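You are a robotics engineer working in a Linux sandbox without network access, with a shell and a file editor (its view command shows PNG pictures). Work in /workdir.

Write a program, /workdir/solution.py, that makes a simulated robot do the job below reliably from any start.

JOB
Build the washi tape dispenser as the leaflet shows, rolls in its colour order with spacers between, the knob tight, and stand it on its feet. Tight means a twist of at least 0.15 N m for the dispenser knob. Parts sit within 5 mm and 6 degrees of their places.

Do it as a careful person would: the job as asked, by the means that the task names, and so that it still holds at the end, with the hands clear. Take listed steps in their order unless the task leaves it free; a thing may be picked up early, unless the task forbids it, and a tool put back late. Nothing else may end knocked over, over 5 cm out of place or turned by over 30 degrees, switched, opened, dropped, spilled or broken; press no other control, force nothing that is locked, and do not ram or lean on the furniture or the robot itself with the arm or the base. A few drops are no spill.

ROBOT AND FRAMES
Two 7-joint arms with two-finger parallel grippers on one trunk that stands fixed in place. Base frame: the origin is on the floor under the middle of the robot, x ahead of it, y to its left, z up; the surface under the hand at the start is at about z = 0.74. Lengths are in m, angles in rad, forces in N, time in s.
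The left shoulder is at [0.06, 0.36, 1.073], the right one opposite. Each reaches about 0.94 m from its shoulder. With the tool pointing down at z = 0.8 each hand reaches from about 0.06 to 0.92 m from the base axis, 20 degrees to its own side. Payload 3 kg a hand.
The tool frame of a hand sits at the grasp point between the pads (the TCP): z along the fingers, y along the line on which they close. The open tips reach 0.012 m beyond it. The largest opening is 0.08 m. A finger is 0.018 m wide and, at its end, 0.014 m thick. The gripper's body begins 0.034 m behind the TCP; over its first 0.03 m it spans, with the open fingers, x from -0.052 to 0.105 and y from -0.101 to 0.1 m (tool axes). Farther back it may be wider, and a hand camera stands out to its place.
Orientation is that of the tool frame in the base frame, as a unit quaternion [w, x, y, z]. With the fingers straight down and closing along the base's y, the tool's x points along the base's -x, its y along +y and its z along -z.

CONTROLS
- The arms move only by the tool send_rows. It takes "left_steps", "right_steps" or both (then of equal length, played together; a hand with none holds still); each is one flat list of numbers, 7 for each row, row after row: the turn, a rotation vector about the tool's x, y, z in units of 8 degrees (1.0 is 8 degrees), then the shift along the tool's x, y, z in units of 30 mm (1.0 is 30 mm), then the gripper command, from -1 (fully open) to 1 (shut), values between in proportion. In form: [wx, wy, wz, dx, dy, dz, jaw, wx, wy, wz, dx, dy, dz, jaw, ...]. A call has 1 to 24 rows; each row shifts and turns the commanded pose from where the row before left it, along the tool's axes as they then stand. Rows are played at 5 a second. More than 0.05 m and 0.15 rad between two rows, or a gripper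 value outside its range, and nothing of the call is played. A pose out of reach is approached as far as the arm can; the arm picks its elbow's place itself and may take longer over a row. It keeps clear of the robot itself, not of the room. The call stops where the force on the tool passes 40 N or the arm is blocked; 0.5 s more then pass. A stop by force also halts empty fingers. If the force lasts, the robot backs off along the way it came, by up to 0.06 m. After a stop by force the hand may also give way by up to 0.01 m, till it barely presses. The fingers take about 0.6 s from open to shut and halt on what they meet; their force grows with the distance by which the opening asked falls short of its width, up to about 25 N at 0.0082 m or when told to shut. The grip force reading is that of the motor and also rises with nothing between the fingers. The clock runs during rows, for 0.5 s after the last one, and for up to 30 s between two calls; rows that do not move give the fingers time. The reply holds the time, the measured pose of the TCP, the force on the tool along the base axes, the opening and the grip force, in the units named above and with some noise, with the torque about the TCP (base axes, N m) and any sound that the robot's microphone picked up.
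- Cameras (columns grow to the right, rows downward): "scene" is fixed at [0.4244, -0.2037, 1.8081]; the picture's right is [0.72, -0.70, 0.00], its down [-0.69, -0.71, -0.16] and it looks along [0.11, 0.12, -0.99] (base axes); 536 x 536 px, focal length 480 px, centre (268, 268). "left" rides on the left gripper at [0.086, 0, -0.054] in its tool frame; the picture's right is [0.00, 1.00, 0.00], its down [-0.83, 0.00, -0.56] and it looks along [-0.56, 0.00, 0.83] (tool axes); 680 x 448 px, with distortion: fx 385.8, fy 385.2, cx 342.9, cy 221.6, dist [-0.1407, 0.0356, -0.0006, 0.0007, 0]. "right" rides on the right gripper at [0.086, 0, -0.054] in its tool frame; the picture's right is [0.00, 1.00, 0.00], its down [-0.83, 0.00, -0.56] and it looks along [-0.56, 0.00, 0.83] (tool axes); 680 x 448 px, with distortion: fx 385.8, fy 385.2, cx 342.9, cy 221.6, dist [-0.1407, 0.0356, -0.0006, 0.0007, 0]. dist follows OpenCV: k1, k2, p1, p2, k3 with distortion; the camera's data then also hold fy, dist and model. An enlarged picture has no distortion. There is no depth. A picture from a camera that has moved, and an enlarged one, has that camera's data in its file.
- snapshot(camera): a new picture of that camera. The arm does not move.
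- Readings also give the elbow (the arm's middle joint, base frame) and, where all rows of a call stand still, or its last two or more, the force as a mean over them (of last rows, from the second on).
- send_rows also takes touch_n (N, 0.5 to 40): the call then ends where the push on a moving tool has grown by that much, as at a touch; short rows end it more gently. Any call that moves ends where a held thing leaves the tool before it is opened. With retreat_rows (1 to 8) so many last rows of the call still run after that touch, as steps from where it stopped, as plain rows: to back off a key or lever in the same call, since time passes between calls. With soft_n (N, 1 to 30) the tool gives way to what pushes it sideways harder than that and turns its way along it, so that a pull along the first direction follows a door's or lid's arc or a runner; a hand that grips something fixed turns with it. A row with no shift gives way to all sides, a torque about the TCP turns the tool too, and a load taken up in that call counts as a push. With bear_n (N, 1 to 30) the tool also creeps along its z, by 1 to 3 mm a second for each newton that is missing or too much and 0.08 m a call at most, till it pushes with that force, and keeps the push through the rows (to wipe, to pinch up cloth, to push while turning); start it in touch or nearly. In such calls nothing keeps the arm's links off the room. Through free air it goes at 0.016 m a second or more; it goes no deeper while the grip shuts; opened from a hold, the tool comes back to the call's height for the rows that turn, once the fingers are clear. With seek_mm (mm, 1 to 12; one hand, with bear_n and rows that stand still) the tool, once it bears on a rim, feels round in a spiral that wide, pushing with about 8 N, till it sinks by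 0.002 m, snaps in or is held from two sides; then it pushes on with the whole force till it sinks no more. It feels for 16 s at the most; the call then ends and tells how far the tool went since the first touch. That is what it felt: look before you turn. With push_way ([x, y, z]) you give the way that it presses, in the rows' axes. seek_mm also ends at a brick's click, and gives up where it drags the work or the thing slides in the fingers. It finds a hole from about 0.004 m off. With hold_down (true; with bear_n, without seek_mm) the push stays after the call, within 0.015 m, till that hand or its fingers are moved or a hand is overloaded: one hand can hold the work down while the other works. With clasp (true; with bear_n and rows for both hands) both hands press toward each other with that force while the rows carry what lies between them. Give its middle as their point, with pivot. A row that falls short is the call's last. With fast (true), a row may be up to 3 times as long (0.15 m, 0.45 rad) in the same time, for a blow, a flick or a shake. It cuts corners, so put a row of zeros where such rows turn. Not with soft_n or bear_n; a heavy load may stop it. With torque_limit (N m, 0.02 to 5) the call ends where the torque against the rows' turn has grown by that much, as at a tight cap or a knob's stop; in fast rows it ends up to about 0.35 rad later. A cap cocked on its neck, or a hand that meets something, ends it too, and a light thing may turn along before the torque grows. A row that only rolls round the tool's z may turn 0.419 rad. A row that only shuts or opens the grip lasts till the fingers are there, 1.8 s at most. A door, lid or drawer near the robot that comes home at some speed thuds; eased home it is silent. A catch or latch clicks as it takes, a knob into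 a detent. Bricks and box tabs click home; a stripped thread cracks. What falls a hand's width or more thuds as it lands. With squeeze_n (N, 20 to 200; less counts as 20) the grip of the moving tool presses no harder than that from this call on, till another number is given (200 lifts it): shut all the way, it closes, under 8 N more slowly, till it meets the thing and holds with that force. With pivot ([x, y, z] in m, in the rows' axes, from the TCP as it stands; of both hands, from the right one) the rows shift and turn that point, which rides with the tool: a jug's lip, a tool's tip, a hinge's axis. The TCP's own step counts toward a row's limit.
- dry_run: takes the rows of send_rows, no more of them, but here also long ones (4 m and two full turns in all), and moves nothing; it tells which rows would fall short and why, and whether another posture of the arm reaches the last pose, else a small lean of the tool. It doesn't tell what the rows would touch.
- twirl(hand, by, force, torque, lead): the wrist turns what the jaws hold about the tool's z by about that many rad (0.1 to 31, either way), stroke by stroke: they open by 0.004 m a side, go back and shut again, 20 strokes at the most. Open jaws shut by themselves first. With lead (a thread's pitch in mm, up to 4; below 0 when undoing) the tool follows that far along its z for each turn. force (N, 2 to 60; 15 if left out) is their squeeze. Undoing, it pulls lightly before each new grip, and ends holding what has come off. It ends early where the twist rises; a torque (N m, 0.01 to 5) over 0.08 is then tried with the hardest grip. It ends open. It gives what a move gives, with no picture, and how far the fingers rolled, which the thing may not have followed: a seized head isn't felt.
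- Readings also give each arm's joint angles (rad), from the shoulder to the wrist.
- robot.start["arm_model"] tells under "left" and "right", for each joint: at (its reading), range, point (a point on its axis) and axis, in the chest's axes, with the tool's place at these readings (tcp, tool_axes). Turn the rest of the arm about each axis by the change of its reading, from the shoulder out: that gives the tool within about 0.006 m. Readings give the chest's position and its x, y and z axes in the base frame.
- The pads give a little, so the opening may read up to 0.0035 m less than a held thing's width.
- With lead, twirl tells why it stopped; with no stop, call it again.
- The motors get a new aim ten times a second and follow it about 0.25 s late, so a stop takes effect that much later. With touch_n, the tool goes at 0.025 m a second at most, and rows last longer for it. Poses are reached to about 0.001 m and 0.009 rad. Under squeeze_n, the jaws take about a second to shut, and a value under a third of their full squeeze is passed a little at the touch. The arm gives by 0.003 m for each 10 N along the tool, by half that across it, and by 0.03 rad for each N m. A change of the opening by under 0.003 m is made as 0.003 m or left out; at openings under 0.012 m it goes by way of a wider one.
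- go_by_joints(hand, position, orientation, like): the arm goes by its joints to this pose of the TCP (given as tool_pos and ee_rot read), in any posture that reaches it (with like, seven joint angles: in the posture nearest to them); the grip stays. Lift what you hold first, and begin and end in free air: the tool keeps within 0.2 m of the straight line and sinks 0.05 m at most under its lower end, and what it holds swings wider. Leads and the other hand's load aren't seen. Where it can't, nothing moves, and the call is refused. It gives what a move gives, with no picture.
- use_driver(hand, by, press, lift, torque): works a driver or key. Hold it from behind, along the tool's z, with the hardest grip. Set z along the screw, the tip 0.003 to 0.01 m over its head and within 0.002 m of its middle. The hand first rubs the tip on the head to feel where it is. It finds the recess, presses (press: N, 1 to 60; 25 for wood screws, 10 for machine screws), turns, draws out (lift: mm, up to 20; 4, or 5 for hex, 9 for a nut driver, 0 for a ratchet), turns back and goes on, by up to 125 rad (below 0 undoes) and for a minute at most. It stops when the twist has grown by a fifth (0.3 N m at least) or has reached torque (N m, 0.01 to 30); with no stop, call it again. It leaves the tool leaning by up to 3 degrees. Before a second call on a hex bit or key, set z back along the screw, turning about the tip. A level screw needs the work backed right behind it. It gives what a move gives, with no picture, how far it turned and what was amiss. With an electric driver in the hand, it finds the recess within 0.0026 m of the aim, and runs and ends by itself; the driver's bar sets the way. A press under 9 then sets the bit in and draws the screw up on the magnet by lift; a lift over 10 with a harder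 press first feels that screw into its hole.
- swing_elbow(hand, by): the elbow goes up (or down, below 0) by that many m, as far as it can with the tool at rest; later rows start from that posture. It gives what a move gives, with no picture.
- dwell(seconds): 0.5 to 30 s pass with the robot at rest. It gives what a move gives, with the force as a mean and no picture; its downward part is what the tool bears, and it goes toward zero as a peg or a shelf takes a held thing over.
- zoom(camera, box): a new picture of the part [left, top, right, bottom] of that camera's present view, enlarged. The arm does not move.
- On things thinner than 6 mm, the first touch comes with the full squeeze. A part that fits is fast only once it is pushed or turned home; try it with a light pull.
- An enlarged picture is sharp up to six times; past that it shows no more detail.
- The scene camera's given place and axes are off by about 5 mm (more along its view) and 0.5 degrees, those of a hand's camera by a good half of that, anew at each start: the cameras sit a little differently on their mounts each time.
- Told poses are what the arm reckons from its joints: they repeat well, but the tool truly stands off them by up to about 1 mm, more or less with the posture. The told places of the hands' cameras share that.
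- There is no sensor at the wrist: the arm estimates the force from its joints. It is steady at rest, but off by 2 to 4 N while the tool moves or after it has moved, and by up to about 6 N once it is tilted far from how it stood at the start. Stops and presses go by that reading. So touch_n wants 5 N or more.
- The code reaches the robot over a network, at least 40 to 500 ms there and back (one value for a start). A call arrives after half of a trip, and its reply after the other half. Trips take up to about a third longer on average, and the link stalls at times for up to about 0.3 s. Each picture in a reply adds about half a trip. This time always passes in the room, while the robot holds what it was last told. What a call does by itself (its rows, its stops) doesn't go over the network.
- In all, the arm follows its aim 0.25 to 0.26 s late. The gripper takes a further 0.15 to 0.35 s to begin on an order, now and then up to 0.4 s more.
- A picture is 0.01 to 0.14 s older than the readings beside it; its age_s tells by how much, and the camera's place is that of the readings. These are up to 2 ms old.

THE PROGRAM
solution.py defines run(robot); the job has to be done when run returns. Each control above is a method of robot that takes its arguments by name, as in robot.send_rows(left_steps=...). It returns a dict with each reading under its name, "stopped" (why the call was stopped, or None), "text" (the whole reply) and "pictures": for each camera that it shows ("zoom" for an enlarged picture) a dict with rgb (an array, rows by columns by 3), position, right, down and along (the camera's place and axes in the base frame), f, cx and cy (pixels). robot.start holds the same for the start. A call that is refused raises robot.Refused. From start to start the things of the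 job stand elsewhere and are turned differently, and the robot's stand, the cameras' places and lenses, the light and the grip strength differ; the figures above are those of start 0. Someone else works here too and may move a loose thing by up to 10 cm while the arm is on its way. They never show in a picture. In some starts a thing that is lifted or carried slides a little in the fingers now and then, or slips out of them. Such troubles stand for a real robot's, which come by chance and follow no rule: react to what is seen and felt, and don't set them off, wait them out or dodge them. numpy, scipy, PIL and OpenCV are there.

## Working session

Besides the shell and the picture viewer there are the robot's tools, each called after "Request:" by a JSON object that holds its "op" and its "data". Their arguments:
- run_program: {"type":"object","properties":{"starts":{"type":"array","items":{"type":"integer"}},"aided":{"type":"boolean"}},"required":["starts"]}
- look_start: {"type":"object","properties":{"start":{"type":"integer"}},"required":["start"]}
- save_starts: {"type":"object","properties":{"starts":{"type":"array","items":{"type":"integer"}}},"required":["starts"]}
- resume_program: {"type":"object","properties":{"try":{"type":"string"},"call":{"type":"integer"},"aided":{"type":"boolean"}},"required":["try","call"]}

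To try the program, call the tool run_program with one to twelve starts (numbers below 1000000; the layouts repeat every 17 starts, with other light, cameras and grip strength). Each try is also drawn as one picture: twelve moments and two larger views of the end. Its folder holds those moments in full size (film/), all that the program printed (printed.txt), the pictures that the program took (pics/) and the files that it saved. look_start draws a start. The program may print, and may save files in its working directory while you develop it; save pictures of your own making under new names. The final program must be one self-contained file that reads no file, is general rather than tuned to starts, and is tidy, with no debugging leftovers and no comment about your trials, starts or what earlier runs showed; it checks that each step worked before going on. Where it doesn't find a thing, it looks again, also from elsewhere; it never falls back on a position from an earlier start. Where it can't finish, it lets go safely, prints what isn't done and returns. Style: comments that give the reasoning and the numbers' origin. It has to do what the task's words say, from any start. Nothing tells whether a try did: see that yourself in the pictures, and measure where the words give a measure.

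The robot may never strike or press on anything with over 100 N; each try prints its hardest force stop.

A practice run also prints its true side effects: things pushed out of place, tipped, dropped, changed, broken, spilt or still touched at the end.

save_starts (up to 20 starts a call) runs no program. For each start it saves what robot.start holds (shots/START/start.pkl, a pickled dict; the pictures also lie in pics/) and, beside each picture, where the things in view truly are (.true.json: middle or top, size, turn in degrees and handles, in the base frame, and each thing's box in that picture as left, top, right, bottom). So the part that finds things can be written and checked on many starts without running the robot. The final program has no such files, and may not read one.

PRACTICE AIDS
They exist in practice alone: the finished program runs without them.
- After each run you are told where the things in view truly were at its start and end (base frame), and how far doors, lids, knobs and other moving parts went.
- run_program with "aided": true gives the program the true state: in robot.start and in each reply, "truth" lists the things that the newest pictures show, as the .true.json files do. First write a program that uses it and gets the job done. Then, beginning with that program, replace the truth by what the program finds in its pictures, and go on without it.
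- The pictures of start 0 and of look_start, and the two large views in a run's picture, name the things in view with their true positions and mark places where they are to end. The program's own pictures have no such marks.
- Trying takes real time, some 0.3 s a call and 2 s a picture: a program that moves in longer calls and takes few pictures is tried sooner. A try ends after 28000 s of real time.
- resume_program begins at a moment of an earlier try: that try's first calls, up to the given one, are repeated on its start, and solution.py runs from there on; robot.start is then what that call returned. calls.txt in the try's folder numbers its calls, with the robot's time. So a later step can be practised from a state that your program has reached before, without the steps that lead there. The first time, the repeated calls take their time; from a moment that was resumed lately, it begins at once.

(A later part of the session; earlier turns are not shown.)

```bash
cd /workdir; cat src/c_vision.py
```

```text
# ------------------------------------------------------------------------------------ vision

GOOD_FIT = 0.65  # the right place has 0.8 to 1 of an outline on edges, a wrong one about half


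class View:
    """One picture, with the poses of tool and camera. blockers are what stands in its way,
    as pairs of solids and their pose."""

    def __init__(self, picture, tool, mount, gains, blockers):
        self.picture, self.tool, self.blockers = picture, tool, list(blockers)
        self.camera = tool @ mount
        self.eye = self.camera[:3, 3]
        image = cv2.GaussianBlur((picture["rgb"] * gains).astype(np.float32), (0, 0), 0.8)
        self.extent = np.array(image.shape[1::-1])
        self.hsv = cv2.cvtColor(image, cv2.COLOR_RGB2HSV)
        # Shadows change brightness alone, so for edges it counts less than colour.
        self.image = image - 0.6 * image.mean(2, keepdims=True)
        self.maps = {}

    def pixels(self, points):
        return project(self.picture, self.camera, points)

    def pixel_size(self, point):
        return np.linalg.norm(point - self.eye) / self.picture["f"]

    def inside(self, pixels):
        return ((pixels > 2) & (pixels < self.extent - 3)).all(-1)

    def shows(self, points):
        shown = self.inside(self.pixels(points))
        for solids, pose in self.blockers:
            back = inverse(pose)
            shown &= ~hidden(apply(back, points), apply(back, self.eye), solids, MM)
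        return shown

    def read(self, values, pixels):
        """A map's values at these pixels, zero outside the picture."""
        column, row = np.moveaxis(np.clip(pixels + 0.5, 0, self.extent - 1).astype(int), -1, 0)
        return values[row, column] * self.inside(pixels)

    def colour(self, name):
        if name not in self.maps:
            hue, width, least, most = COLOURS[name]
            h, s, v = np.moveaxis(self.hsv, -1, 0)
            self.maps[name] = ((abs((h - hue + 180) % 360 - 180) <= width) & (s >= least)
                               & (s <= most) & (v > (90 if name == "white" else 20)))
        return self.maps[name]

    def orientation(self, blur):
        """Edge directions as complex numbers of twice the angle, near 1 in size on any clear
        edge, so that neither the light nor the background's colour decides a match."""
        if blur not in self.maps:
            slope = slopes(self.image, blur)
            self.maps[blur] = (slope ** 2).sum(-1) / ((abs(slope) ** 2).sum(-1) + 150)
        return self.maps[blur]

    def border(self, colour, blur):
        """The direction in which a colour ends, as complex numbers."""
        if (colour, blur) not in self.maps:
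            self.maps[colour, blur] = -slopes(self.colour(colour).astype(np.float32), blur)
        return self.maps[colour, blur]

    def outline(self, shape, pose, sure=False):
        """The shape's edge points that are in sight, their outward normals in the picture as
        complex numbers, and the share of the whole outline that they make up."""
        points, *vectors = shape.edges(pose, self.eye, sure)
        keep = self.shows(points)
        points = points[keep]
        along, outward = ((self.pixels(points + 0.1 * MM * vector[keep]) - self.pixels(points))
                          @ [1, 1j] for vector in vectors)
        normals = 1j * along / (abs(along) + 1e-12)
        normals *= np.where((outward * normals.conj()).real < 0, -1, 1)
        return points, normals, keep.sum() / max(len(keep), 1)

    def colour_share(self, shape, pose, shifts=np.zeros((1, 1, 3))):
        hits = [self.read(self.colour(colour), self.pixels(points[self.shows(points)] + shifts))
                for colour, points in shape.paint(pose, self.eye)]
        hits = np.hstack(hits) if hits else np.zeros((len(shifts), 0))
        return hits.mean(1) if hits.shape[1] > 3 else np.ones(len(shifts))

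    def scores(self, shape, pose, shifts, step):
        """How well edges and colour match for each shift of the pose, at a grain of step m."""
        points, normals, seen = self.outline(shape, pose)
        if seen < 0.25:
            return np.zeros(len(shifts))
        blur = max(1, round(0.45 * step / self.pixel_size(points.mean(0))))
        pixels = self.pixels(points + shifts[:, None])
        match = self.read(self.orientation(blur), pixels) * normals.conj() ** 2
        if shape.colour:
            match += self.read(self.border(shape.colour, blur), pixels) * normals.conj()
        # Rare directions weigh more, so that a rod's short ends count as much as its sides.
        weights = 1 / ((normals[:, None] * normals.conj()).real ** 2).sum(1)
        return (match.real @ weights / weights.sum() * min(1, seen + 0.3)
                + 0.4 * self.colour_share(shape, pose, shifts[:, None]))

    def nearest_edges(self, points, normals, window):
        """Offsets (pixels) along the normals to the strongest edges, and which ones are clear."""
        steps = np.arange(-window - 1, window + 1.01, 0.5)
        profile = 0
        for aside in (-1.5j, 0, 1.5j):
            line = (self.pixels(points) @ [1, 1j])[:, None] + (steps + aside) * normals[:, None]
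            profile = profile + cv2.remap(self.image, np.float32(line.real), np.float32(line.imag),
                                          cv2.INTER_CUBIC) / 3
        slope = np.linalg.norm(profile[:, 2:] - profile[:, :-2], axis=2)
        best = slope[:, 1:-1].argmax(1) + 1
        before, peak, after = (slope[np.arange(len(best)), best + k] for k in (-1, 0, 1))
        between = 0.5 * (before - after) / np.minimum(before - 2 * peak + after, -1e-6)
        clear = (peak > 2) & (peak >= before) & (peak >= after)
        return steps[best + 1] + 0.5 * np.clip(between, -1, 1), clear

    def quality(self, shape, pose):
        """Share of the visible outline that lies on edges; zero unless the colour is right."""
        points, normals, seen = self.outline(shape, pose, sure=True)
        if seen < 0.35 or len(points) < 12 or self.colour_share(shape, pose)[0] < 0.6:
            return 0.0
        # With this blur an edge counts up to about 0.7 mm away, the rings' play on the axle.
        blur = max(1, round(0.3 * MM / self.pixel_size(points.mean(0))))
        found = self.read(self.orientation(blur), self.pixels(points)) * normals.conj() ** 2
        matched = found.real > np.maximum(0.7 * abs(found), 0.1)
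        # Long straight edges match even where the thing has slid along them, so the direction
        # that fits worst counts for half.
        weights = (normals * np.exp(1j * np.arange(12) * 15 * DEG)[:, None]).real ** 2
        worst = ((weights @ matched + 1.5 * matched.mean()) / (weights.sum(1) + 2)).min()
        return (matched.mean() + worst) / 2


def slopes(image, blur):
    """Gradients as complex numbers, scaled so that a step reads as its height."""
    image = cv2.GaussianBlur(image, (0, 0), blur)
    return (cv2.Sobel(image, -1, 1, 0) + 1j * cv2.Sobel(image, -1, 0, 1)) * (2.5 * blur / 8)


def project(lens, camera, points):
    local = (np.asarray(points) - camera[:3, 3]) @ camera[:3, :3]
    depth = np.maximum(local[..., 2], 1e-3)
    # The distortion formula folds back far outside the picture.
    x, y = np.clip(local[..., 0] / depth, -1.5, 1.5), np.clip(local[..., 1] / depth, -1.5, 1.5)
    if "dist" in lens:
        k1, k2, p1, p2, k3 = lens["dist"]
        r2 = x * x + y * y
        radial = 1 + r2 * (k1 + r2 * (k2 + r2 * k3))
        x, y = (x * radial + 2 * p1 * x * y + p2 * (r2 + 2 * x * x),
                y * radial + 2 * p2 * x * y + p1 * (r2 + 2 * y * y))
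    return np.stack([lens["f"] * x + lens["cx"], lens.get("fy", lens["f"]) * y + lens["cy"]], -1)


def lattice(reach, step):
    """All points of a grid with this step, out to reach on each axis."""
    counts = 2 * np.ceil(np.divide(reach, step)).astype(int) + 1
    axes = [np.linspace(-end, end, count) for end, count in zip(reach, counts)]
    return np.array(list(itertools.product(*axes)))


def strides(shape, pose, basis, step):
    """The shifts and turns about the basis frame that move the shape by about one step."""
    points = apply(inverse(basis) @ pose, shape.cloud) ** 2
    levers = np.sqrt((points.sum(1, keepdims=True) - points).max(0))
    return np.r_[step, step, step, 1.3 * step / levers]


def search(view, shape, pose, basis, reach, step):
    """The best pose on a grid of shifts and turns about the basis frame."""
    shifts = lattice(reach[:3], step) @ basis[:3, :3].T
    best, best_score = pose, -np.inf
    for turn in lattice(reach[3:], strides(shape, pose, basis, step)[3:]):
        trial = turned(pose, basis[:3, 3], basis[:3, :3] @ turn)
        # The small cost of a turn settles ties in favour of the expected pose.
        scores = view.scores(shape, trial, shifts, step) - 0.002 * np.linalg.norm(turn)
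        if scores.max() > best_score:
            best, best_score = frame(shifts[scores.argmax()]) @ trial, scores.max()
    return best


def refine(view, shape, pose, expected, basis, spread):
    """Least squares on sub-pixel edges near a pose. spread tells for each shift and turn about
    the basis frame how far the thing may plausibly be from the expected pose; zero holds it."""
    free = np.flatnonzero(spread)
    spread = np.asarray(spread)[free]

    def moved(units):
        six = np.zeros(6)
        six[free] = units * spread
        return basis @ nudge(six) @ inverse(basis)

    offset = inverse(basis) @ pose @ inverse(expected) @ basis
    units = np.r_[offset[:3, 3], rotation_vector(offset[:3, :3])][free] / spread
    for window in (1.2 * MM, 0.8 * MM, 0.55 * MM):
        points, normals, _ = view.outline(shape, moved(units) @ expected)
        if len(points) < 12:
            break
        size = view.pixel_size(points.mean(0))
        offsets, clear = view.nearest_edges(points, normals, max(2.0, window / size))
        resting = apply(inverse(moved(units)), points)
        flow = [view.pixels(apply(moved(units + 0.01 * e), resting)) - view.pixels(points)
                for e in np.eye(len(free))]
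        rates = (np.array(flow) @ [1, 1j] * normals.conj()).real.T[clear] * size / 0.01
        gaps, change = offsets[clear] * size, np.zeros(len(free))
        # Errors of neighbouring points go together: an outline is worth about 20 independent
        # points, each good to 0.15 mm. Beyond twice its spread, the expectation loses weight.
        worth = 20 / max(len(gaps), 20) / (0.15 * MM) ** 2
        trust = np.eye(len(free)) / (1 + units @ units / 4)
        for _ in range(6):
            weights = worth / (1 + ((gaps - rates @ change) / (0.3 * window)) ** 2)
            change = np.linalg.solve(rates.T * weights @ rates + trust,
                                     rates.T * weights @ gaps - trust @ units)
        units += change
    return moved(units) @ expected


def locate(view, shape, expected, reaches, spread, basis=None):
    """Fits a shape where it is expected and, coarse to fine, within each of the reaches until
    one fit is beyond doubt. Returns the best pose and the quality of its fit.

    reaches and spread refer to the basis frame, by default the base axes at the shape's middle.
    """
    basis = frame(apply(expected, shape.middle)) if basis is None else basis
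    finest = max(MM, 1.5 * view.pixel_size(apply(expected, shape.middle)))

    def judged(pose, bonus):
        pose = refine(view, shape, pose, expected, basis, spread)
        quality = view.quality(shape, pose)
        return quality + view.scores(shape, pose, np.zeros((1, 3)), finest)[0] + bonus, quality, pose

    fits = [judged(expected, 0.05)]
    for reach in reaches:
        pose = search(view, shape, expected, basis, reach, 3 * finest)
        near = np.minimum(reach, strides(shape, expected, basis, 3 * finest))
        for _ in range(2):
            centre = frame(apply(pose @ inverse(expected), basis[:3, 3]), basis[:3, :3])
            pose = search(view, shape, pose, centre, near, finest)
        fits.append(judged(pose, 0))
        _, quality, pose = max(fits, key=lambda fit: fit[0])
        if quality > GOOD_FIT + 0.15:
            break
    return pose, quality


def locate_resting(view, shape, pose, reach=10 * MM, turn=8 * DEG, rise=0.4 * MM):
    """Fits a thing that stands level, at about the given height."""
    turns = not (shape.round and abs(pose[2, 2]) > 0.9)
    return locate(view, shape, pose, [[reach, reach, 0, 0, 0, turn * turns]],
                  [5 * MM, 5 * MM, rise, 0, 0, 5 * DEG * turns])


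def find(view, shape, pose, radius, count=4):
    """All good fits of a resting thing within a radius of the pose, turned any way, best first."""
    step, cell = 3 * MM, 45 * MM
    middle = apply(pose, shape.middle)
    shifts = lattice([radius, radius, 0], step)
    shifts = shifts[view.inside(view.pixels(middle + shifts))]
    scores = np.zeros(len(shifts))
    if shape.core is not None:
        core = apply(pose, shape.core) if abs(pose[2, 2]) > 0.9 else middle[None]
        scores = view.read(view.colour(shape.colour), view.pixels(core + shifts[:, None])).mean(1)
        shifts, scores = shifts[scores > 0.6], scores[scores > 0.6]
    if abs(pose[2, 2]) > 0.9 and shape.coaxial:
        # Round solids look the same however they are turned, but not from wherever they are seen.
        rounds = Shape(shape.coaxial, shape.covers)
        cells = np.round(shifts / cell) * cell
        for centre in np.unique(cells, axis=0):
            here = (cells == centre).all(1)
            scores[here] = view.scores(rounds, frame(centre) @ pose, shifts[here] - centre, step)
    fits = []
    for _ in range(count):
        if not len(scores):
            break
        best = shifts[scores.argmax()]
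        fit, quality = locate_resting(view, shape, frame(best) @ pose, 12 * MM, np.pi, MM)
        whole = view.inside(view.pixels(apply(fit, shape.cloud))).mean() > 0.9
        new = all(span(fit[:3, 3], other[:3, 3]) > 0.02 for other, _ in fits)
        if quality > GOOD_FIT and whole and new:
            fits.append((fit, quality))
        others = np.linalg.norm(shifts - best, axis=1) > 20 * MM
        shifts, scores = shifts[others], scores[others]
    return sorted(fits, key=lambda fit: -fit[1])


def find_tray(view, middle):
    """Fits a tray's rim, given the middle of the parts that lie on it."""
    pose = upright([middle[0], middle[1], TABLE])
    pose = search(view, TRAY, pose, pose, [0.07, 0.07, 0, 0, 0, 45 * DEG], 7 * MM)
    pose = search(view, TRAY, pose, pose, [9 * MM, 9 * MM, 0, 0, 0, 3 * DEG], 3 * MM)
    return pose, view.scores(TRAY, pose, np.zeros((1, 3)), 3 * MM)[0] - 0.4
```

```bash
cd /workdir; cat src/d_arm.py; cat src/z_dev.py
```

```text
# -------------------------------------------------------------------------------------- arms

ROW_TURN, ROW_SHIFT, FULL_OPENING = 8 * DEG, 0.03, 0.08  # units of send_rows
FINGERTIP = 12 * MM  # beyond the grasp point
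CLEAR = TABLE + 0.19  # grasp point in transit: a held roll passes 40 mm over the axle's stud
TOUCH = 10.0  # N; the force estimate is off by up to 6 N


def picture_axes(picture):
    """The camera's axes, made exactly square again after their rounding."""
    axes = np.array([picture["right"], picture["down"], picture["along"]]).T
    return Rotation.from_matrix(axes).as_matrix()


class Arm:
    """One arm with its gripper and camera. tool is the measured pose, aim the commanded one."""

    def __init__(self, robot, side):
        self.robot, self.side = robot, side
        self.outward = 1 if side == "left" else -1
        model = robot.start["arm_model"][side]
        self.shoulder = np.add(robot.start["chest position"], model["point"][0])
        self.wrist_range = model["range"][6]
        self.rise = 0.0  # added to told heights, so that the table lies at TABLE
        self.note(robot.start)
        self.aim, self.gap = self.tool.copy(), FULL_OPENING
        self.lens = robot.start["pictures"][side]
        self.told_mount = inverse(self.tool) @ frame(self.lens["position"], picture_axes(self.lens))
        self.mount = self.told_mount
        # The near-white tablecloth fills the brighter part of the picture above the fingers.
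        pixels = self.lens["rgb"][:300].reshape(-1, 3).astype(float)
        brightness = pixels.sum(1)
        self.gains = 200 / np.median(pixels[brightness >= np.percentile(brightness, 70)], axis=0)
        self.part, self.held = None, None  # what the fingers hold, and its pose in the tool frame

    def note(self, reply):
        w, x, y, z = reply[self.side + "_ee_rot"]
        self.tool = frame(reply[self.side + "_tool_pos"] + UP * self.rise,
                          Rotation.from_quat([x, y, z, w]).as_matrix())
        self.opening = reply[self.side + "_opening"]
        self.push = reply[self.side + "_ft_force"][2]
        self.wrist = reply[self.side + "_joint angles"][6]

    # Reach

    def azimuth(self, point):
        return bearing(point - self.shoulder)

    def spare_reach(self, tool):
        """By how much the wrist stays within the stretched arm (lengths from arm_model)."""
        flange = tool[:3, 3] - 0.207 * tool[:3, 2] - self.shoulder
        along = flange @ tool[:3, 2]
        return 0.719 - np.hypot(along, np.linalg.norm(flange - along * tool[:3, 2]) - 0.088)

    def twist(self, tool):
        """Heading against the line from the shoulder, in the wrist's range of -209 to 119 deg
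        (mirrored on the right) if it can be had."""
        twist = wrap(heading_of(tool) - self.azimuth(tool[:3, 3])) * self.outward
        return wrap(twist + 45 * DEG) - 45 * DEG

    def can_take(self, tool):
        return self.spare_reach(tool) > 4 * MM and -195 * DEG < self.twist(tool) < 116 * DEG

    def leaning(self, point, heading):
        """The tool pointing down at a point, leaning outward no more than the reach demands."""
        outward = level(self.azimuth(point))
        for lean in np.arange(0, 26) * DEG:
            tool = frame(point, rotation_by(np.cross(outward, UP) * lean) @ pointing_down(heading))
            if self.spare_reach(tool) > 14 * MM:
                break
        return tool

    def looking_at(self, point, distance, heading, roll=0.0):
        """The tool pose that puts a point in the middle of the picture."""
        axes = pointing_down(heading, roll=roll)
        return frame(point - axes @ apply(self.mount, [0, 0, distance]), axes)

    # Motion

    def rows(self, start, goal, step, turn=0.13):
        vector = rotation_vector(start[:3, :3].T @ goal[:3, :3])
        shift = goal[:3, 3] - start[:3, 3]
        count = int(np.ceil(max(np.linalg.norm(shift) / step, np.linalg.norm(vector) / turn, 1)))
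        return [np.r_[shift @ start[:3, :3] @ rotation_by(vector * i / count), vector] / count
                for i in range(count)]

    def play(self, rows, **options):
        """Plays rows of shifts (m) and turns (rad). Returns why they stopped, or None."""
        jaw = 1 - 2 * self.gap / FULL_OPENING
        for first in range(0, len(rows), 24):
            batch = rows[first:first + 24]
            steps = [float(value) for row in batch
                     for value in (*row[3:] / ROW_TURN, *row[:3] / ROW_SHIFT, jaw)]
            reply = self.robot.send_rows(**{self.side + "_steps": steps}, **options)
            self.note(reply)
            if reply["stopped"]:
                on_line = "row's line" in reply["text"]
                self.aim = self.as_far_as_got(batch) if on_line else self.tool.copy()
                return reply["stopped"]
            for row in batch:
                self.aim = self.aim @ nudge(row)
        return None

    def as_far_as_got(self, rows):
        """The pose on the rows' way that is nearest to the tool; a touch leaves the aim there."""
        start, way = self.aim, []
        for row in rows:
            way += [start @ nudge(row * share) for share in np.linspace(0, 1, 20)]
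            start = way[-1]
        return min(way, key=lambda pose: discrepancy(pose, self.tool))

    def move(self, *poses, step=0.035, **options):
        """Goes through the poses in straight lines. Returns whether nothing stopped it."""
        rows = []
        for start, goal in zip((self.aim, *poses), poses):
            # The arm lags by a row, so it would cut a corner without a pause.
            rows += [np.zeros(6)] * bool(rows) + self.rows(start, goal, step)
        return self.play(rows, **options) is None

    def travel(self, goal, height=CLEAR):
        """Up to a clear height, across and down to the goal."""
        start, end = (raised(pose, max(0, height - pose[2, 3])) for pose in (self.aim, goal))
        way = [start] if self.aim[2, 3] < height - 5 * MM else []
        if abs(self.twist(end) - self.twist(start)) > 150 * DEG:
            # The short way round might lead through the wrist's stop.
            middle = (start[:3, 3] + end[:3, 3]) / 2
            twist = (self.twist(end) + self.twist(start)) / 2 * self.outward
            way.append(self.leaning(middle, self.azimuth(middle) + twist))
        arrived = self.move(*way, end, *([goal] if goal[2, 3] < height else []))
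        if not arrived:
            return False
        # Rows are relative, so errors in the aim would add up. What the tool is off by in free
        # air is such an error, plus about 0.5 mm of friction in the joints.
        if discrepancy(self.tool, goal) > 4 * MM:
            self.aim = self.tool.copy()
            return self.move(goal)
        self.aim = self.aim @ nudge(self.rows(self.aim, self.tool, 1)[0] / 2)
        return True

    def feel(self, goal, step=4 * MM):
        """Moves slowly and stops at a touch. Returns whether the goal was reached."""
        return self.move(goal, step=step, touch_n=TOUCH)

    def correct(self, goal, point, tolerance):
        """Takes out the arm's lag of up to 1 mm at a point (base frame) that rides with the tool."""
        for _ in range(3):
            error = goal @ inverse(self.tool)
            if span(apply(error, point), point) < tolerance:
                break
            self.move(frame(apply(error, point) - point) @ self.aim)

    def open(self, gap):
        self.gap, self.part = min(gap, FULL_OPENING), None
        self.play([np.zeros(6)])

    def close(self, width, force=20):
        """Shuts the fingers. Returns whether they met something of about this width."""
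        self.gap = 0.0
        self.play([np.zeros(6)], squeeze_n=force)
        return self.grips(width)

    def grips(self, width):
        return -4 * MM < self.opening - width < 2.5 * MM  # the pads give by up to 3.5 mm

    # Camera

    def fingers(self):
        """Both fingers with their poses in the tool frame: blocks that widen toward the hand."""
        half = self.opening / 2 / MM
        finger = Solid([(half, -34), (half + 60, -34), (half + 15, 12), (half, 12)], -12, 12)
        return [([finger], frame(rotation=np.array([[0, 0, side], [side, 0, 0], [0, 1, 0]])))
                for side in (1, -1)]

    def view(self, picture):
        # The camera's told axes have more digits than the tool's quaternion.
        tool = frame(self.tool[:3, 3], picture_axes(picture) @ self.told_mount[:3, :3].T)
        blockers = [(solids, tool @ pose) for solids, pose in self.fingers()]
        return View(picture, tool, self.mount, self.gains, blockers)

    def look(self, points=None, margin=15 * MM):
        """A picture, enlarged on the given points if that gains detail."""
        if points is not None:
            camera = self.tool @ self.mount
            pixels = project(self.lens, camera, points)
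            extent = np.array(self.lens["rgb"].shape[1::-1])
            border = margin * self.lens["f"] / np.linalg.norm(points.mean(0) - camera[:3, 3])
            low, high = np.clip([pixels.min(0) - border, pixels.max(0) + border], 0, extent)
            size = max(*(high - low) / extent, 0.25) * extent
            if size[0] < 0.9 * extent[0]:
                corner = np.clip((low + high - size) / 2, 0, extent - size)
                box = [int(value) for value in (*corner, *corner + size)]
                return self.view(self.robot.zoom(camera=self.side, box=box)["pictures"]["zoom"])
        return self.view(self.robot.snapshot(camera=self.side)["pictures"][self.side])

    def calibrate(self, sightings, middles):
        """Finds the camera's true mount and the table's height from rings seen from several
        sides. Each sighting holds a ring's index, the tool's pose and the ring's middle in the
        camera's frame. middles are the rings' rough places, at their known heights."""
        def residuals(values):
            mount = self.told_mount @ nudge(values[:6] * MM)
            shifts = np.column_stack([values[7:].reshape(-1, 2), np.full(len(middles), values[6])])
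            errors = []
            for index, tool, seen in sightings:
                expected = apply(inverse(tool @ mount), middles[index] + shifts[index] * MM)
                # Only the direction of a sighting is exact, to about 0.2 mm.
                errors += list((expected - seen * expected[2] / seen[2])[:2] / (0.2 * MM))
            # The mount is off by about 3 mm and 5 mrad, the table by little.
            return np.r_[errors, values[:7] / [3, 3, 3, 5, 5, 5, 3]]

        values = np.zeros(7 + 2 * len(middles))
        for loss in ("soft_l1", "cauchy"):
            values = least_squares(residuals, values, loss=loss, f_scale=2.0).x
        self.mount = self.told_mount @ nudge(values[:6] * MM)
        self.rise -= values[6] * MM
        self.tool, self.aim = (raised(pose, -values[6] * MM) for pose in (self.tool, self.aim))
        return np.median(abs(residuals(values)[:-7])) * 0.2 * MM




# ======== development hooks (not part of the final program)
import pickle as _pickle, sys as _sys, time as _time
np.set_printoptions(precision=4, suppress=True, linewidth=200)
class _Recorder:
    """Logs every call; the first calls may come from an earlier log."""
    def __init__(self, robot, replay=None, upto=0):
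        self._robot, self._old, self._upto, self.n = robot, replay, upto, 0
        self._file = open("rec.pkl", "wb") if robot is not None else None
        self.Refused = robot.Refused if robot is not None else KeyError
        self.start = self._unpack(replay[0][2]) if replay else robot.start
        self._save("start", {}, self.start); self.truth = {}; self._note(self.start); self.clock = 0
    def _unpack(self, r):
        r = dict(r); r["pictures"] = {k: dict(p, rgb=cv2.imdecode(p["rgb"], 1)) for k, p in r.get("pictures", {}).items()}; return r
    def _save(self, name, kw, r):
        if self._file:
            r = dict(r); r["pictures"] = {k: dict(p, rgb=cv2.imencode(".png", p["rgb"])[1]) for k, p in (r.get("pictures") or {}).items()}
            _pickle.dump((name, kw, r), self._file); self._file.flush()
    def _note(self, r):
        if r.get("truth"): self.truth = r["truth"]
        self.clock = r.get("clock", getattr(self, "clock", 0))
    def __getattr__(self, name):
        def call(**kw):
            self.n += 1
            if self._old and self.n <= self._upto:
                if self.n >= len(self._old) or self._old[self.n][0] != name and {name, self._old[self.n][0]} != {"zoom", "snapshot"}:
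                    raise SystemExit(f"replay ends or diverges at {self.n}: {name}")
                r = self._unpack(self._old[self.n][2])
                if r["pictures"]:
                    p = list(r["pictures"].values())[0]; r["pictures"] = {"zoom" if name == "zoom" else kw["camera"]: p}
            else:
                r = getattr(self._robot, name)(**kw)
            self._save(name, kw, r); self._note(r)
            extra = [l for l in r["text"].split("\n") if not l.startswith(("left_", "right_", "chest", "clock", "stops so far")) and "joints allow" not in l]
            if name == "send_rows" and extra: print("   !", self.n, extra)
            return r
        return call
def _load(path):
    out = []
    with open(path, "rb") as f:
        while True:
            try: out.append(_pickle.load(f))
            except EOFError: return out
_R = [None]; _FITS = []; _T0 = _time.time()
def _true(point):
    t = min(_R[0].truth, key=lambda t: np.linalg.norm(np.array(t["centre"]) - point), default=None)
    return "" if t is None else f"true {t['name']} d={((point - t['centre']) * 1e3).round(1)} yaw {t['yaw']} tilt {t['tilt']}"
def _wrap(cls, name, after):
    f = getattr(cls, name)
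    def g(self, *a, **k):
        r = f(self, *a, **k); print(f"[{_R[0].n} t={_R[0].clock:.0f} w={_time.time()-_T0:.0f}] {name}", after(self, r, *a)); return r
    setattr(cls, name, g)
def _pp(T): return f"{(T[:3, 3] * 1e3).round(1)} yaw {np.degrees(bearing(T[:3, 0])):.1f} tilt {np.degrees(tilt_of(T)):.1f}"
_wrap(Arm, "calibrate", lambda s, r, a, b: f"{s.side} n={len(a)} res {r*1e3:.3f} rise {s.rise*1e3:.2f} mount {(s.mount[:3,3]*1e3).round(2)} {(rotation_vector(s.told_mount[:3,:3].T@s.mount[:3,:3])*1e3).round(1)}")
_wrap(Arm, "close", lambda s, r, *a: f"{s.side} {r} {s.opening} F {s.push}")
_wrap(Arm, "correct", lambda s, r, g, p, t: f"err {((apply(s.tool @ inverse(g), p) - p) * 1e3).round(2)}")
_wrap(Job, "survey", lambda s, r: f"site {s.site} front {s.front():.3f} trays {[_pp(t) for t in s.trays.values()]} missing {[p.name for p in s.parts if p.pose is None]}")
_wrap(Job, "plan_grasp", lambda s, r, a, p: f"{p.name} {_pp(p.pose)} heading {np.degrees(r[0]):.0f} {r[1:]}")
_wrap(Job, "see_axle", lambda s, r, *a: f"{r} {_pp(s.axle)} {_true(apply(s.axle, [-.0125, -.002, .068]))}")
_wrap(Job, "measure_held", lambda s, r, a, *v: f"{(apply(a.held, a.part.grip) * 1e3).round(1)} axis {np.degrees(a.held[:2, 2]).round(1)} {_true(apply(r.tool @ a.held, a.part.shape.middle))}")
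_wrap(Job, "close_up", lambda s, r, *a: _pp(r))
_wrap(Job, "lower", lambda s, r, a, *x: f"left {r*1e3:.1f} F {a.push}")
_wrap(Job, "is_seated", lambda s, r, a, p: f"{p.name} {r} ======")
_wrap(Job, "stroke", lambda s, r, a, *x: f"{x} {r} q7 {a.wrist} {_pp(s.axle)} {_true(apply(s.axle, [0, 0, .137]))}")
_wrap(Job, "is_standing", lambda s, r, *x: f"{r}")
_locate = locate
def locate(view, shape, pose, *a, **k):
    fit, q = _locate(view, shape, pose, *a, **k)
    caller = _sys._getframe(1); caller = caller.f_back if caller.f_code.co_name == "locate_resting" else caller
    if _R[0]._robot is None: _FITS.append((_R[0].n, caller.f_code.co_name, view, shape, fit, list(view.blockers)))
    if caller.f_code.co_name not in ("find", "calibrate"):
        print(f"      fit {caller.f_code.co_name} q={q:.2f} c={view.colour_share(shape, fit)[0]:.2f} moved {((apply(fit, shape.middle) - apply(pose, shape.middle)) * 1e3).round(1)}")
    return fit, q
_fit = Job.fit
SKIP_RINGS = False; ATTEMPTS = 4
Job.fit = lambda s, p: None if SKIP_RINGS and p.is_ring else _fit(s, p)
_run = run
REPLAY = None
def run(robot):
    _R[0] = _Recorder(robot, *((_load(f"/workdir/runs/{REPLAY[0]}/rec.pkl"), REPLAY[1]) if REPLAY else ()))
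    import builtins
    log = open("log.txt", "w"); _print = builtins.print
    def p(*a, **k):
        _print(*a, **k, file=log); log.flush()
        if not str(a[0]).startswith(("[", " ")): _print(f"[{_R[0].n} t={_R[0].clock:.0f}]", *a)
    globals()["print"] = p
    print("wall", _time.strftime("%H:%M:%S"))
    _run(_R[0])
    print("end wall", _time.strftime("%H:%M:%S"))
```

```bash
cd /workdir; sed -n 1,420p src/e_job.py
```

```text
# --------------------------------------------------------------------------------------- job

ATTEMPTS = 8  # at each step
KNOB_WIDTH = 30 * MM
TURNING_HEIGHT = 142.5 * MM  # of the grasp on the knob: the tips stay 5.5 mm over the side


class Retry(Exception):
    """One attempt at a step has come to nothing; things have to be looked at anew."""


class Part:
    """A loose part. seat (in the axle's frame), grip and width are in mm."""

    def __init__(self, name, shape, seat, grip, width, tray, perch):
        self.name, self.shape, self.seat = name, shape, frame(np.array(seat) * MM)
        self.grip, self.width = np.array(grip) * MM, width * MM
        self.tray, self.perch = tray, perch  # whose tray it starts on, how high over the table
        self.pose = None  # where it was last seen lying
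        self.lost_at = None

    @property
    def is_ring(self):
        return self.shape not in (RAIL, SIDE, KNOB)

    @property
    def resting_shape(self):
        return RAIL_IN_BLOCK if self.shape is RAIL else self.shape


def leaflet_steps():
    """The parts in the order in which they go on. Grip points keep the fingertips 1.5 to 3.5 mm
    above a part's underside, except on the thin spacers, which lie on pedestals."""
    parts = []
    for index, colour in enumerate(COLOUR_ORDER):
        if index:
            parts.append(Part(f"spacer {index}", SPACER, (0, 0, 6 + 18 * index), (0, 0, 7.5), 49.5,
                              "right", PEDESTAL))
        parts.append(Part(f"{colour} roll", ROLLS[colour], (0, 0, 9 + 18 * index), (0, 0, 15.5),
                          43.4, "left", TRAY_FLOOR))
    return parts + [Part("rail", RAIL, (*RAIL_HOLE, 1), (0, 0, 108), 13, "left", 8 * MM),
                    Part("side", SIDE, (0, 0, 116), (-9, -2, 13.5), 56, "right", PEDESTAL),
                    Part("knob", KNOB, (0, 0, 131), (0, 0, 15), 30, "left", TRAY_FLOOR)]


def box_distance(points, low, high):
    return np.linalg.norm(np.maximum(np.maximum(low - points, points - high), 0), axis=1).min()


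def clearances(tool, gap, obstacles):
    """Least distances from the obstacle points to the open fingers and to the gripper's body."""
    points = apply(inverse(tool), obstacles) / MM
    points[:, 1] = abs(points[:, 1])
    half = gap / 2 / MM
    fingers = min(box_distance(points, [-11, half, -6], [11, half + 15, 12]),
                  box_distance(points, [-13, half, -34], [13, half + 35, -6]))
    return fingers * MM, box_distance(points, [-52, 0, -250], [105, 101, -34]) * MM


class Job:
    def __init__(self, robot):
        self.left, self.right = Arm(robot, "left"), Arm(robot, "right")
        self.arms = (self.left, self.right)
        self.parts, self.fitted = leaflet_steps(), []
        self.trays = {}  # pose of each arm's tray
        self.stands = []  # pedestals and the rail's block: tray, shape, pose on the tray
        self.site = (self.left.tool[:3, 3] + self.right.tool[:3, 3]) / 2  # where to build
        self.axle = None  # the axle's pose as last seen
        self.todo = ["set the axle between the trays", *(f"fit the {p.name}" for p in self.parts),
                     "tighten the knob", "stand the dispenser on its feet"]

    def build(self):
        self.survey()
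        steps = [self.place_axle, *(lambda part=part: self.fit(part) for part in self.parts),
                 self.tighten, self.stand]
        for step in steps:
            for attempts_left in reversed(range(ATTEMPTS)):
                try:
                    step()
                    break
                except Retry as trouble:
                    print(f"{self.todo[0]}: {trouble}")
                    self.let_go()
                    if not attempts_left:
                        raise Failure(str(trouble)) from trouble
            del self.todo[0]

    # Sharing the table between the arms

    def park(self, arm):
        """Raises the arm over the outer half of its tray, out of the other one's way."""
        if (arm.tool[1, 3] - self.site[1]) * arm.outward < 0.33 or arm.tool[2, 3] < CLEAR - 0.01:
            place = np.array([self.site[0] - 0.03, self.site[1] + 0.35 * arm.outward, CLEAR + 0.02])
            arm.travel(arm.leaning(place, arm.azimuth(place)))

    def other(self, arm):
        return self.right if arm is self.left else self.left

    def use(self, arm):
        self.park(self.other(arm))
        return arm

    def arm_for(self, point):
        """The arm on whose side of the site a point lies, unless only the other reaches it."""
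        return self.use(min(self.arms, key=lambda arm: 0.1 * (self.site - point)[1] * arm.outward
                            + max(span(point, arm.shoulder), 0.76)))

    # What lies where

    def ground(self, point):
        """Height of the table or the tray's floor under a point."""
        inside = any(abs(apply(inverse(tray), point)[:2]).max() < TRAY_HALF
                     for tray in self.trays.values())
        return TABLE + TRAY_FLOOR * inside

    def loose(self, but=None):
        return [part for part in self.parts
                if part is not but and part not in self.fitted and part.pose is not None]

    def obstacles(self, but):
        things = [(part.shape, part.pose) for part in self.loose(but)]
        things += [(shape, self.trays[tray] @ pose) for tray, shape, pose in self.stands]
        things += [(TRAY_RIM, tray) for tray in self.trays.values()]
        if self.axle is not None:
            things += [(AXLE, self.axle)] + [(p.shape, self.axle @ p.seat) for p in self.fitted]
        return np.vstack([apply(pose, shape.cloud) for shape, pose in things])

    def seated(self, but=None):
        """The solids of the fitted parts, in the axle's frame."""
        return [solid for part in self.fitted if part.shape is not but
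                for solid in shifted(part.shape.solids, part.seat[:3, 3])]

    def dispenser(self):
        """The axle's shape with what is on it. The spacers hardly show against the cloth."""
        if not self.fitted:
            return AXLE
        spacers = [solid for solid in self.seated() if solid.colour == SPACER.colour]
        return Shape(AXLE.solids + self.seated(but=SPACER), spacers)

    def survey(self):
        """Finds both trays with their parts, and calibrates each camera on the rings there."""
        middles = [self.find_rings(arm) for arm in self.arms]
        self.site = np.mean(middles, axis=0)
        for arm, middle in zip(self.arms, middles):
            self.use(arm)
            self.survey_tray(arm, middle)
        self.site = self.choose_site()

    def own_parts(self, arm):
        return [part for part in self.parts if part.tray == arm.side]

    def spot_parts(self, view, parts, centre, radius):
        """Notes the poses of those parts that the view shows on their perches."""
        for shape in dict.fromkeys(part.resting_shape for part in parts):
            alike = [part for part in parts if part.resting_shape is shape]
            guess = upright([centre[0], centre[1], TABLE + alike[0].perch])
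            fits = [pose for pose, _ in find(view, shape, guess, radius, 3 + len(alike))]
            # Of like parts the one nearest to the site is taken first.
            for part, pose in zip(alike, sorted(fits[:len(alike)],
                                                key=lambda pose: span(pose[:3, 3], self.site))):
                part.pose = pose

    def find_rings(self, arm):
        """The middle of the rings on an arm's tray, from the start picture or from further ones."""
        rings = [part for part in self.own_parts(arm) if part.is_ring]
        view = arm.view(arm.lens)
        for x, y in ((0.68, 0.3), (0.55, 0.3), (0.8, 0.3), (0.68, 0.5), (0.68, 0.1), (None, None)):
            self.spot_parts(view, rings, apply(view.camera, [0, 0, 0.4]), 0.4)
            found = [ring.pose[:3, 3] for ring in rings if ring.pose is not None]
            if len(found) >= 2:
                return np.mean(found, axis=0)
            if x is None:
                raise Failure(f"the {arm.side} tray was not found")
            self.use(arm).travel(arm.looking_at(np.array([x, y * arm.outward, TABLE]), 0.45, 0))
            view = arm.look()

    def survey_tray(self, arm, middle):
        parts = self.own_parts(arm)
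        for distance in (0.4, 0.46, 0.34):
            # Aimed beyond the rings, the view takes in the tray's far row as well.
            arm.travel(arm.looking_at(middle + [0.05, 0, 0], distance, 0))
            view = arm.look()
            for part in parts:
                part.pose = None
            self.spot_parts(view, parts, middle, 0.2)
            found = [part for part in parts if part.pose is not None]
            if len(found) < 3:
                continue
            middle = np.mean([part.pose[:3, 3] for part in found], axis=0)
            tray, quality = find_tray(view, middle)
            if quality > 0.3:
                self.trays[arm.side] = tray
                if len(found) == len(parts):
                    break
        if arm.side not in self.trays:
            raise Failure(f"the {arm.side} tray was not found")
        self.calibrate(arm, [part for part in found if part.is_ring], view)
        for part in found:
            if part.shape in STANDS:
                place = upright([*part.pose[:2, 3], TABLE])
                self.stands.append((arm.side, STANDS[part.shape],
                                    inverse(self.trays[arm.side]) @ place))

    def calibrate(self, arm, rings, view):
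        """Turning the hand shows the camera's offset across the tool, rolling it the offset along
        the tool, and a near view tells its offset from its angle."""
        middles = np.array([apply(ring.pose, ring.shape.middle) for ring in rings])
        centre = middles.mean(0)
        azimuth = arm.azimuth(centre)
        poses = [arm.looking_at(centre, 0.3, azimuth + turn * DEG, roll * DEG)
                 for turn, roll in ((80, 0), (15, 22), (-15, -22), (-80, 0))]
        # The near view is taken over the nearest rings, well away from the upright rail.
        nearest = middles[middles[:, 0] < middles[:, 0].min() + 0.05].mean(0)
        poses.append(arm.looking_at(nearest + [0.025, 0, 0], 0.18, 0))
        sightings = []
        for pose in poses + [None]:
            for index, ring in enumerate(rings):
                fit, quality = locate_resting(view, ring.shape, ring.pose, 14 * MM, rise=3 * MM)
                if quality > GOOD_FIT and view.outline(ring.shape, fit)[2] > 0.95:
                    seen = apply(inverse(view.camera) @ fit, ring.shape.middle)
                    sightings.append((index, view.tool, seen))
            if pose is not None:
                arm.travel(pose)
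                view = arm.look()
        if len(sightings) < 10 or arm.calibrate(sightings, middles) > 0.6 * MM:
            raise Failure(f"the {arm.side} camera could not be calibrated")

    def tray_distance(self, points):
        return np.min([np.linalg.norm(np.maximum(abs(apply(inverse(tray), points)[..., :2])
                                                 - TRAY_HALF, 0), axis=-1)
                       for tray in self.trays.values()], axis=0)

    def front(self):
        """How near to the robot the table surely comes: the trays stand on it."""
        corners = lattice([TRAY_HALF, TRAY_HALF, 0], TRAY_HALF)
        return np.mean([apply(tray, corners)[:, 0].min() for tray in self.trays.values()])

    def choose_site(self):
        """A place between the trays that both hands reach upright, well back from the edge."""
        middle = np.mean([tray[:3, 3] for tray in self.trays.values()], axis=0)
        places = middle + lattice([0.1, 0.06, 0], 5 * MM)
        reach = np.max([np.linalg.norm((places - arm.shoulder)[:, :2], axis=1)
                        for arm in self.arms], axis=0)
        depth = places[:, 0] - self.front()
        # The base plate reaches 65 mm from the axle.
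        cost = (np.maximum(reach, 0.72) + 0.2 * abs(depth - 0.14)
                + 0.2 * abs(places[:, 1] - middle[1])
                + 5 * np.maximum(0.075 - depth, 0) + 5 * np.maximum(0.085 - self.tray_distance(places), 0))
        return places[cost.argmin()]

    # Looking again

    def lookouts(self, around):
        """Yields views from above: of a place, of its surroundings, then of the whole table."""
        near = around + np.array([(0, 0, 0), (-0.12, 0, 0), (0.12, 0, 0), (0, 0.2, 0), (0, -0.2, 0)])
        wide = self.site + [0.03, 0, 0] + lattice([0.15, 0.5, 0], 0.25)
        for spot in [*near, *sorted(wide, key=lambda spot: span(spot, around))]:
            spot = np.array([spot[0], spot[1], TABLE])
            arm = self.arm_for(spot)
            pose = arm.looking_at(spot, 0.34, arm.azimuth(spot))
            if arm.can_take(pose) and arm.travel(pose):
                yield arm.look(), spot

    def spot(self, view, part, centre, radius):
        """The part's pose in a view, on its perch or on the ground, or None."""
        taken = [other.pose[:3, 3] for other in self.loose(but=part) if other.shape is part.shape]
        taken += [] if self.axle is None else [self.axle[:3, 3]]
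        fits = []
        for height in {part.perch, TRAY_FLOOR / 2}:
            guess = upright([centre[0], centre[1], TABLE + height])
            fits += [fit for fit in find(view, part.resting_shape, guess, radius, 4 + len(taken))
                     if all(span(fit[0][:3, 3], place) > 0.03 for place in taken)]
        return max(fits, key=lambda fit: fit[1])[0] if fits else None

    def hunt(self, part):
        around = self.trays[part.tray][:3, 3] if part.lost_at is None else part.lost_at
        for view, spot in self.lookouts(around):
            part.pose = self.spot(view, part, spot, 0.22)
            if part.pose is not None:
                return
        raise Failure(f"the {part.name} was not found")

    def lose(self, part, place, why):
        part.pose, part.lost_at = None, place.copy()
        raise Retry(why)

    def see_axle(self, view, reach=8 * MM):
        """Measures the axle in a view, also if it has been moved. Returns whether it was seen."""
        shape = self.dispenser()
        pose, quality = locate_resting(view, shape, self.axle, reach, 25 * DEG)
        if quality < GOOD_FIT:
            return False
        self.axle = standing(pose)
        return True

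    def hunt_axle(self):
        shape = self.dispenser()
        for view, spot in self.lookouts(self.site if self.axle is None else self.axle[:3, 3]):
            fits = find(view, shape, upright(spot), 0.2)
            if fits:
                self.axle = standing(fits[0][0])
                return
        raise Failure("the axle was not found standing")

    def inspect_axle(self, arm, heading):
        """Measures the axle from close above; if it is not there, finds it and starts over."""
        over = self.axle[:3, 3] + UP * 0.2 + 0.01 * level(heading)
        arm.travel(arm.leaning(over, heading))
        if not self.see_axle(arm.look(), 14 * MM):
            self.hunt_axle()
            raise Retry("the axle has moved")

    # Picking up and putting down

    def grasp_pose(self, arm, part, heading, lift=0.0):
        tool = arm.leaning(apply(part.pose, part.grip) + UP * lift, heading)
        # On bare ground the fingertips stay 1 mm clear of it.
        corners = apply(tool, lattice([9 * MM, part.width / 2 + 0.02, 0], 1) + UP * FINGERTIP)
        return raised(tool, max(0, self.ground(tool[:3, 3]) + MM - corners[:, 2].min()))

    def plan_grasp(self, arm, part):
        """The heading, extra height and opening that leave the hand most room."""
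        azimuth = arm.azimuth(part.pose[:3, 3])
        if part.shape is SIDE:  # only its foot and the edge opposite are parallel
            headings = [(bearing(part.pose[:3, 0]), 0), (bearing(-part.pose[:3, 0]), 4 * MM)]
        else:
            headings = [(azimuth + turn, abs(turn) * MM) for turn in np.arange(-110, 111, 10) * DEG]
        obstacles, options = self.obstacles(but=part), []
        lifts = (0, 5 * MM) if part.shape.solids[0].high > 10 * MM else (0,)
        for (heading, cost), lift, play in itertools.product(headings, lifts, (16 * MM, 8 * MM)):
            tool = self.grasp_pose(arm, part, heading, lift)
            if arm.can_take(tool):
                fingers, body = clearances(tool, part.width + play, obstacles)
                room = 2 * min(fingers, 3 * MM) + 0.7 * min(body, 15 * MM) + 0.2 * play
                sideways = abs(tool[2, 1]) * 0.05  # one pad higher than the other
                options.append((room - cost - 0.5 * lift - sideways, heading, lift, part.width + play))
        if not options:
            raise Failure(f"the {part.name} is out of reach")
        return max(options)[1:]

    def fetch(self, part):
        """Picks the part up and returns the arm that holds it."""
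        for _ in range(6):
            if part.pose is None:
                self.hunt(part)
            arm = self.arm_for(part.pose[:3, 3])
            heading, lift, arm.gap = self.plan_grasp(arm, part)
            arm.travel(raised(self.grasp_pose(arm, part, heading, lift), 0.06))
            view, expected = arm.look(), part.pose
            part.pose, quality = locate_resting(view, part.resting_shape, expected, 12 * MM, rise=MM)
            if quality < GOOD_FIT:
                part.lost_at = expected[:3, 3]
                part.pose = self.spot(view, part, expected[:3, 3], 0.12)
            elif span(part.pose[:3, 3], expected[:3, 3]) < 12 * MM:
                break
        else:
            raise Retry("the part does not stay where it is seen")
        if part.shape is SIDE:
            heading += wrap(bearing(part.pose[:3, 0]) - bearing(expected[:3, 0]))
        grasp = self.grasp_pose(arm, part, heading, lift)
        top = apply(part.pose, part.shape.cloud)[:, 2].max()
        arm.move(raised(grasp, top + FINGERTIP + 6 * MM - grasp[2, 3]))
        if not arm.feel(grasp, 5 * MM):
            raise Retry("the fingers met something on the way down")
        if not arm.close(part.width):
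            raise Retry("the fingers missed the part")
        arm.part, arm.held = part, inverse(arm.tool) @ part.pose
        arm.held[1, 3] -= apply(arm.held, part.grip)[1]  # the fingers have centred it
        return arm

    def let_go(self):
        """Puts whatever is held back where it came from, opens the hands and raises them."""
        for arm in self.arms:
            if arm.part is not None and arm.part.pose is not None and arm.grips(arm.part.width):
                back = arm.part.pose @ inverse(arm.held)
                arm.travel(raised(back, 0.035), self.carrying_height(arm))
                arm.feel(back)
            if arm.gap == 0:
                arm.open(arm.opening + 0.014)
            if arm.aim[2, 3] < CLEAR:
                arm.move(raised(arm.aim, CLEAR - arm.aim[2, 3]))

    def carrying_height(self, arm):
        return max(CLEAR, TABLE + AXLE_HEIGHT + 0.02 + apply(arm.held, arm.part.shape.cloud)[:, 2].max())

    def check_held(self, arm):
        if not arm.grips(arm.part.width):
            part, arm.part = arm.part, None
            self.lose(part, arm.tool[:3, 3], "the part has slipped out of the fingers")

    def measure_held(self, arm, view=None):
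        """Finds the part in the fingers. It can slide along the pads and swing between them."""
        self.check_held(arm)
        part = arm.part
        view = view or arm.look(apply(arm.tool @ arm.held, part.shape.cloud))
        spin = 0 if part.shape.round else 1.5 * DEG
        spread = [2 * MM, 0.5 * MM, 1.5 * MM, 1.5 * DEG, 4 * DEG, spin]
        reaches = [[4 * MM, 0, 4 * MM, 0, 5 * DEG, 0], [15 * MM, 0, 15 * MM, 0, 35 * DEG, 0]]
        pose, quality = locate(view, part.shape, view.tool @ arm.held, reaches, spread, view.tool)
        if quality < GOOD_FIT:
            raise Retry("the part cannot be made out in the fingers")
        arm.held = inverse(view.tool) @ pose
        return view

    # Setting the axle between the trays

    def site_yaw(self):
        """Rail toward the robot: both hands can then look along the plate, and the left one can
        tip the dispenser sideways, where its wrist has most room."""
        return self.left.azimuth(self.site) + 25 * DEG

    def well_placed(self, turn=25 * DEG):
        return (span(self.axle[:3, 3], self.site) < 0.02
                and abs(wrap(bearing(self.axle[:3, 0]) - self.site_yaw())) < turn)

    def place_axle(self, tolerance=25 * DEG):
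        if self.axle is None:
            self.hunt_axle()
        if self.well_placed(tolerance):
            return
```

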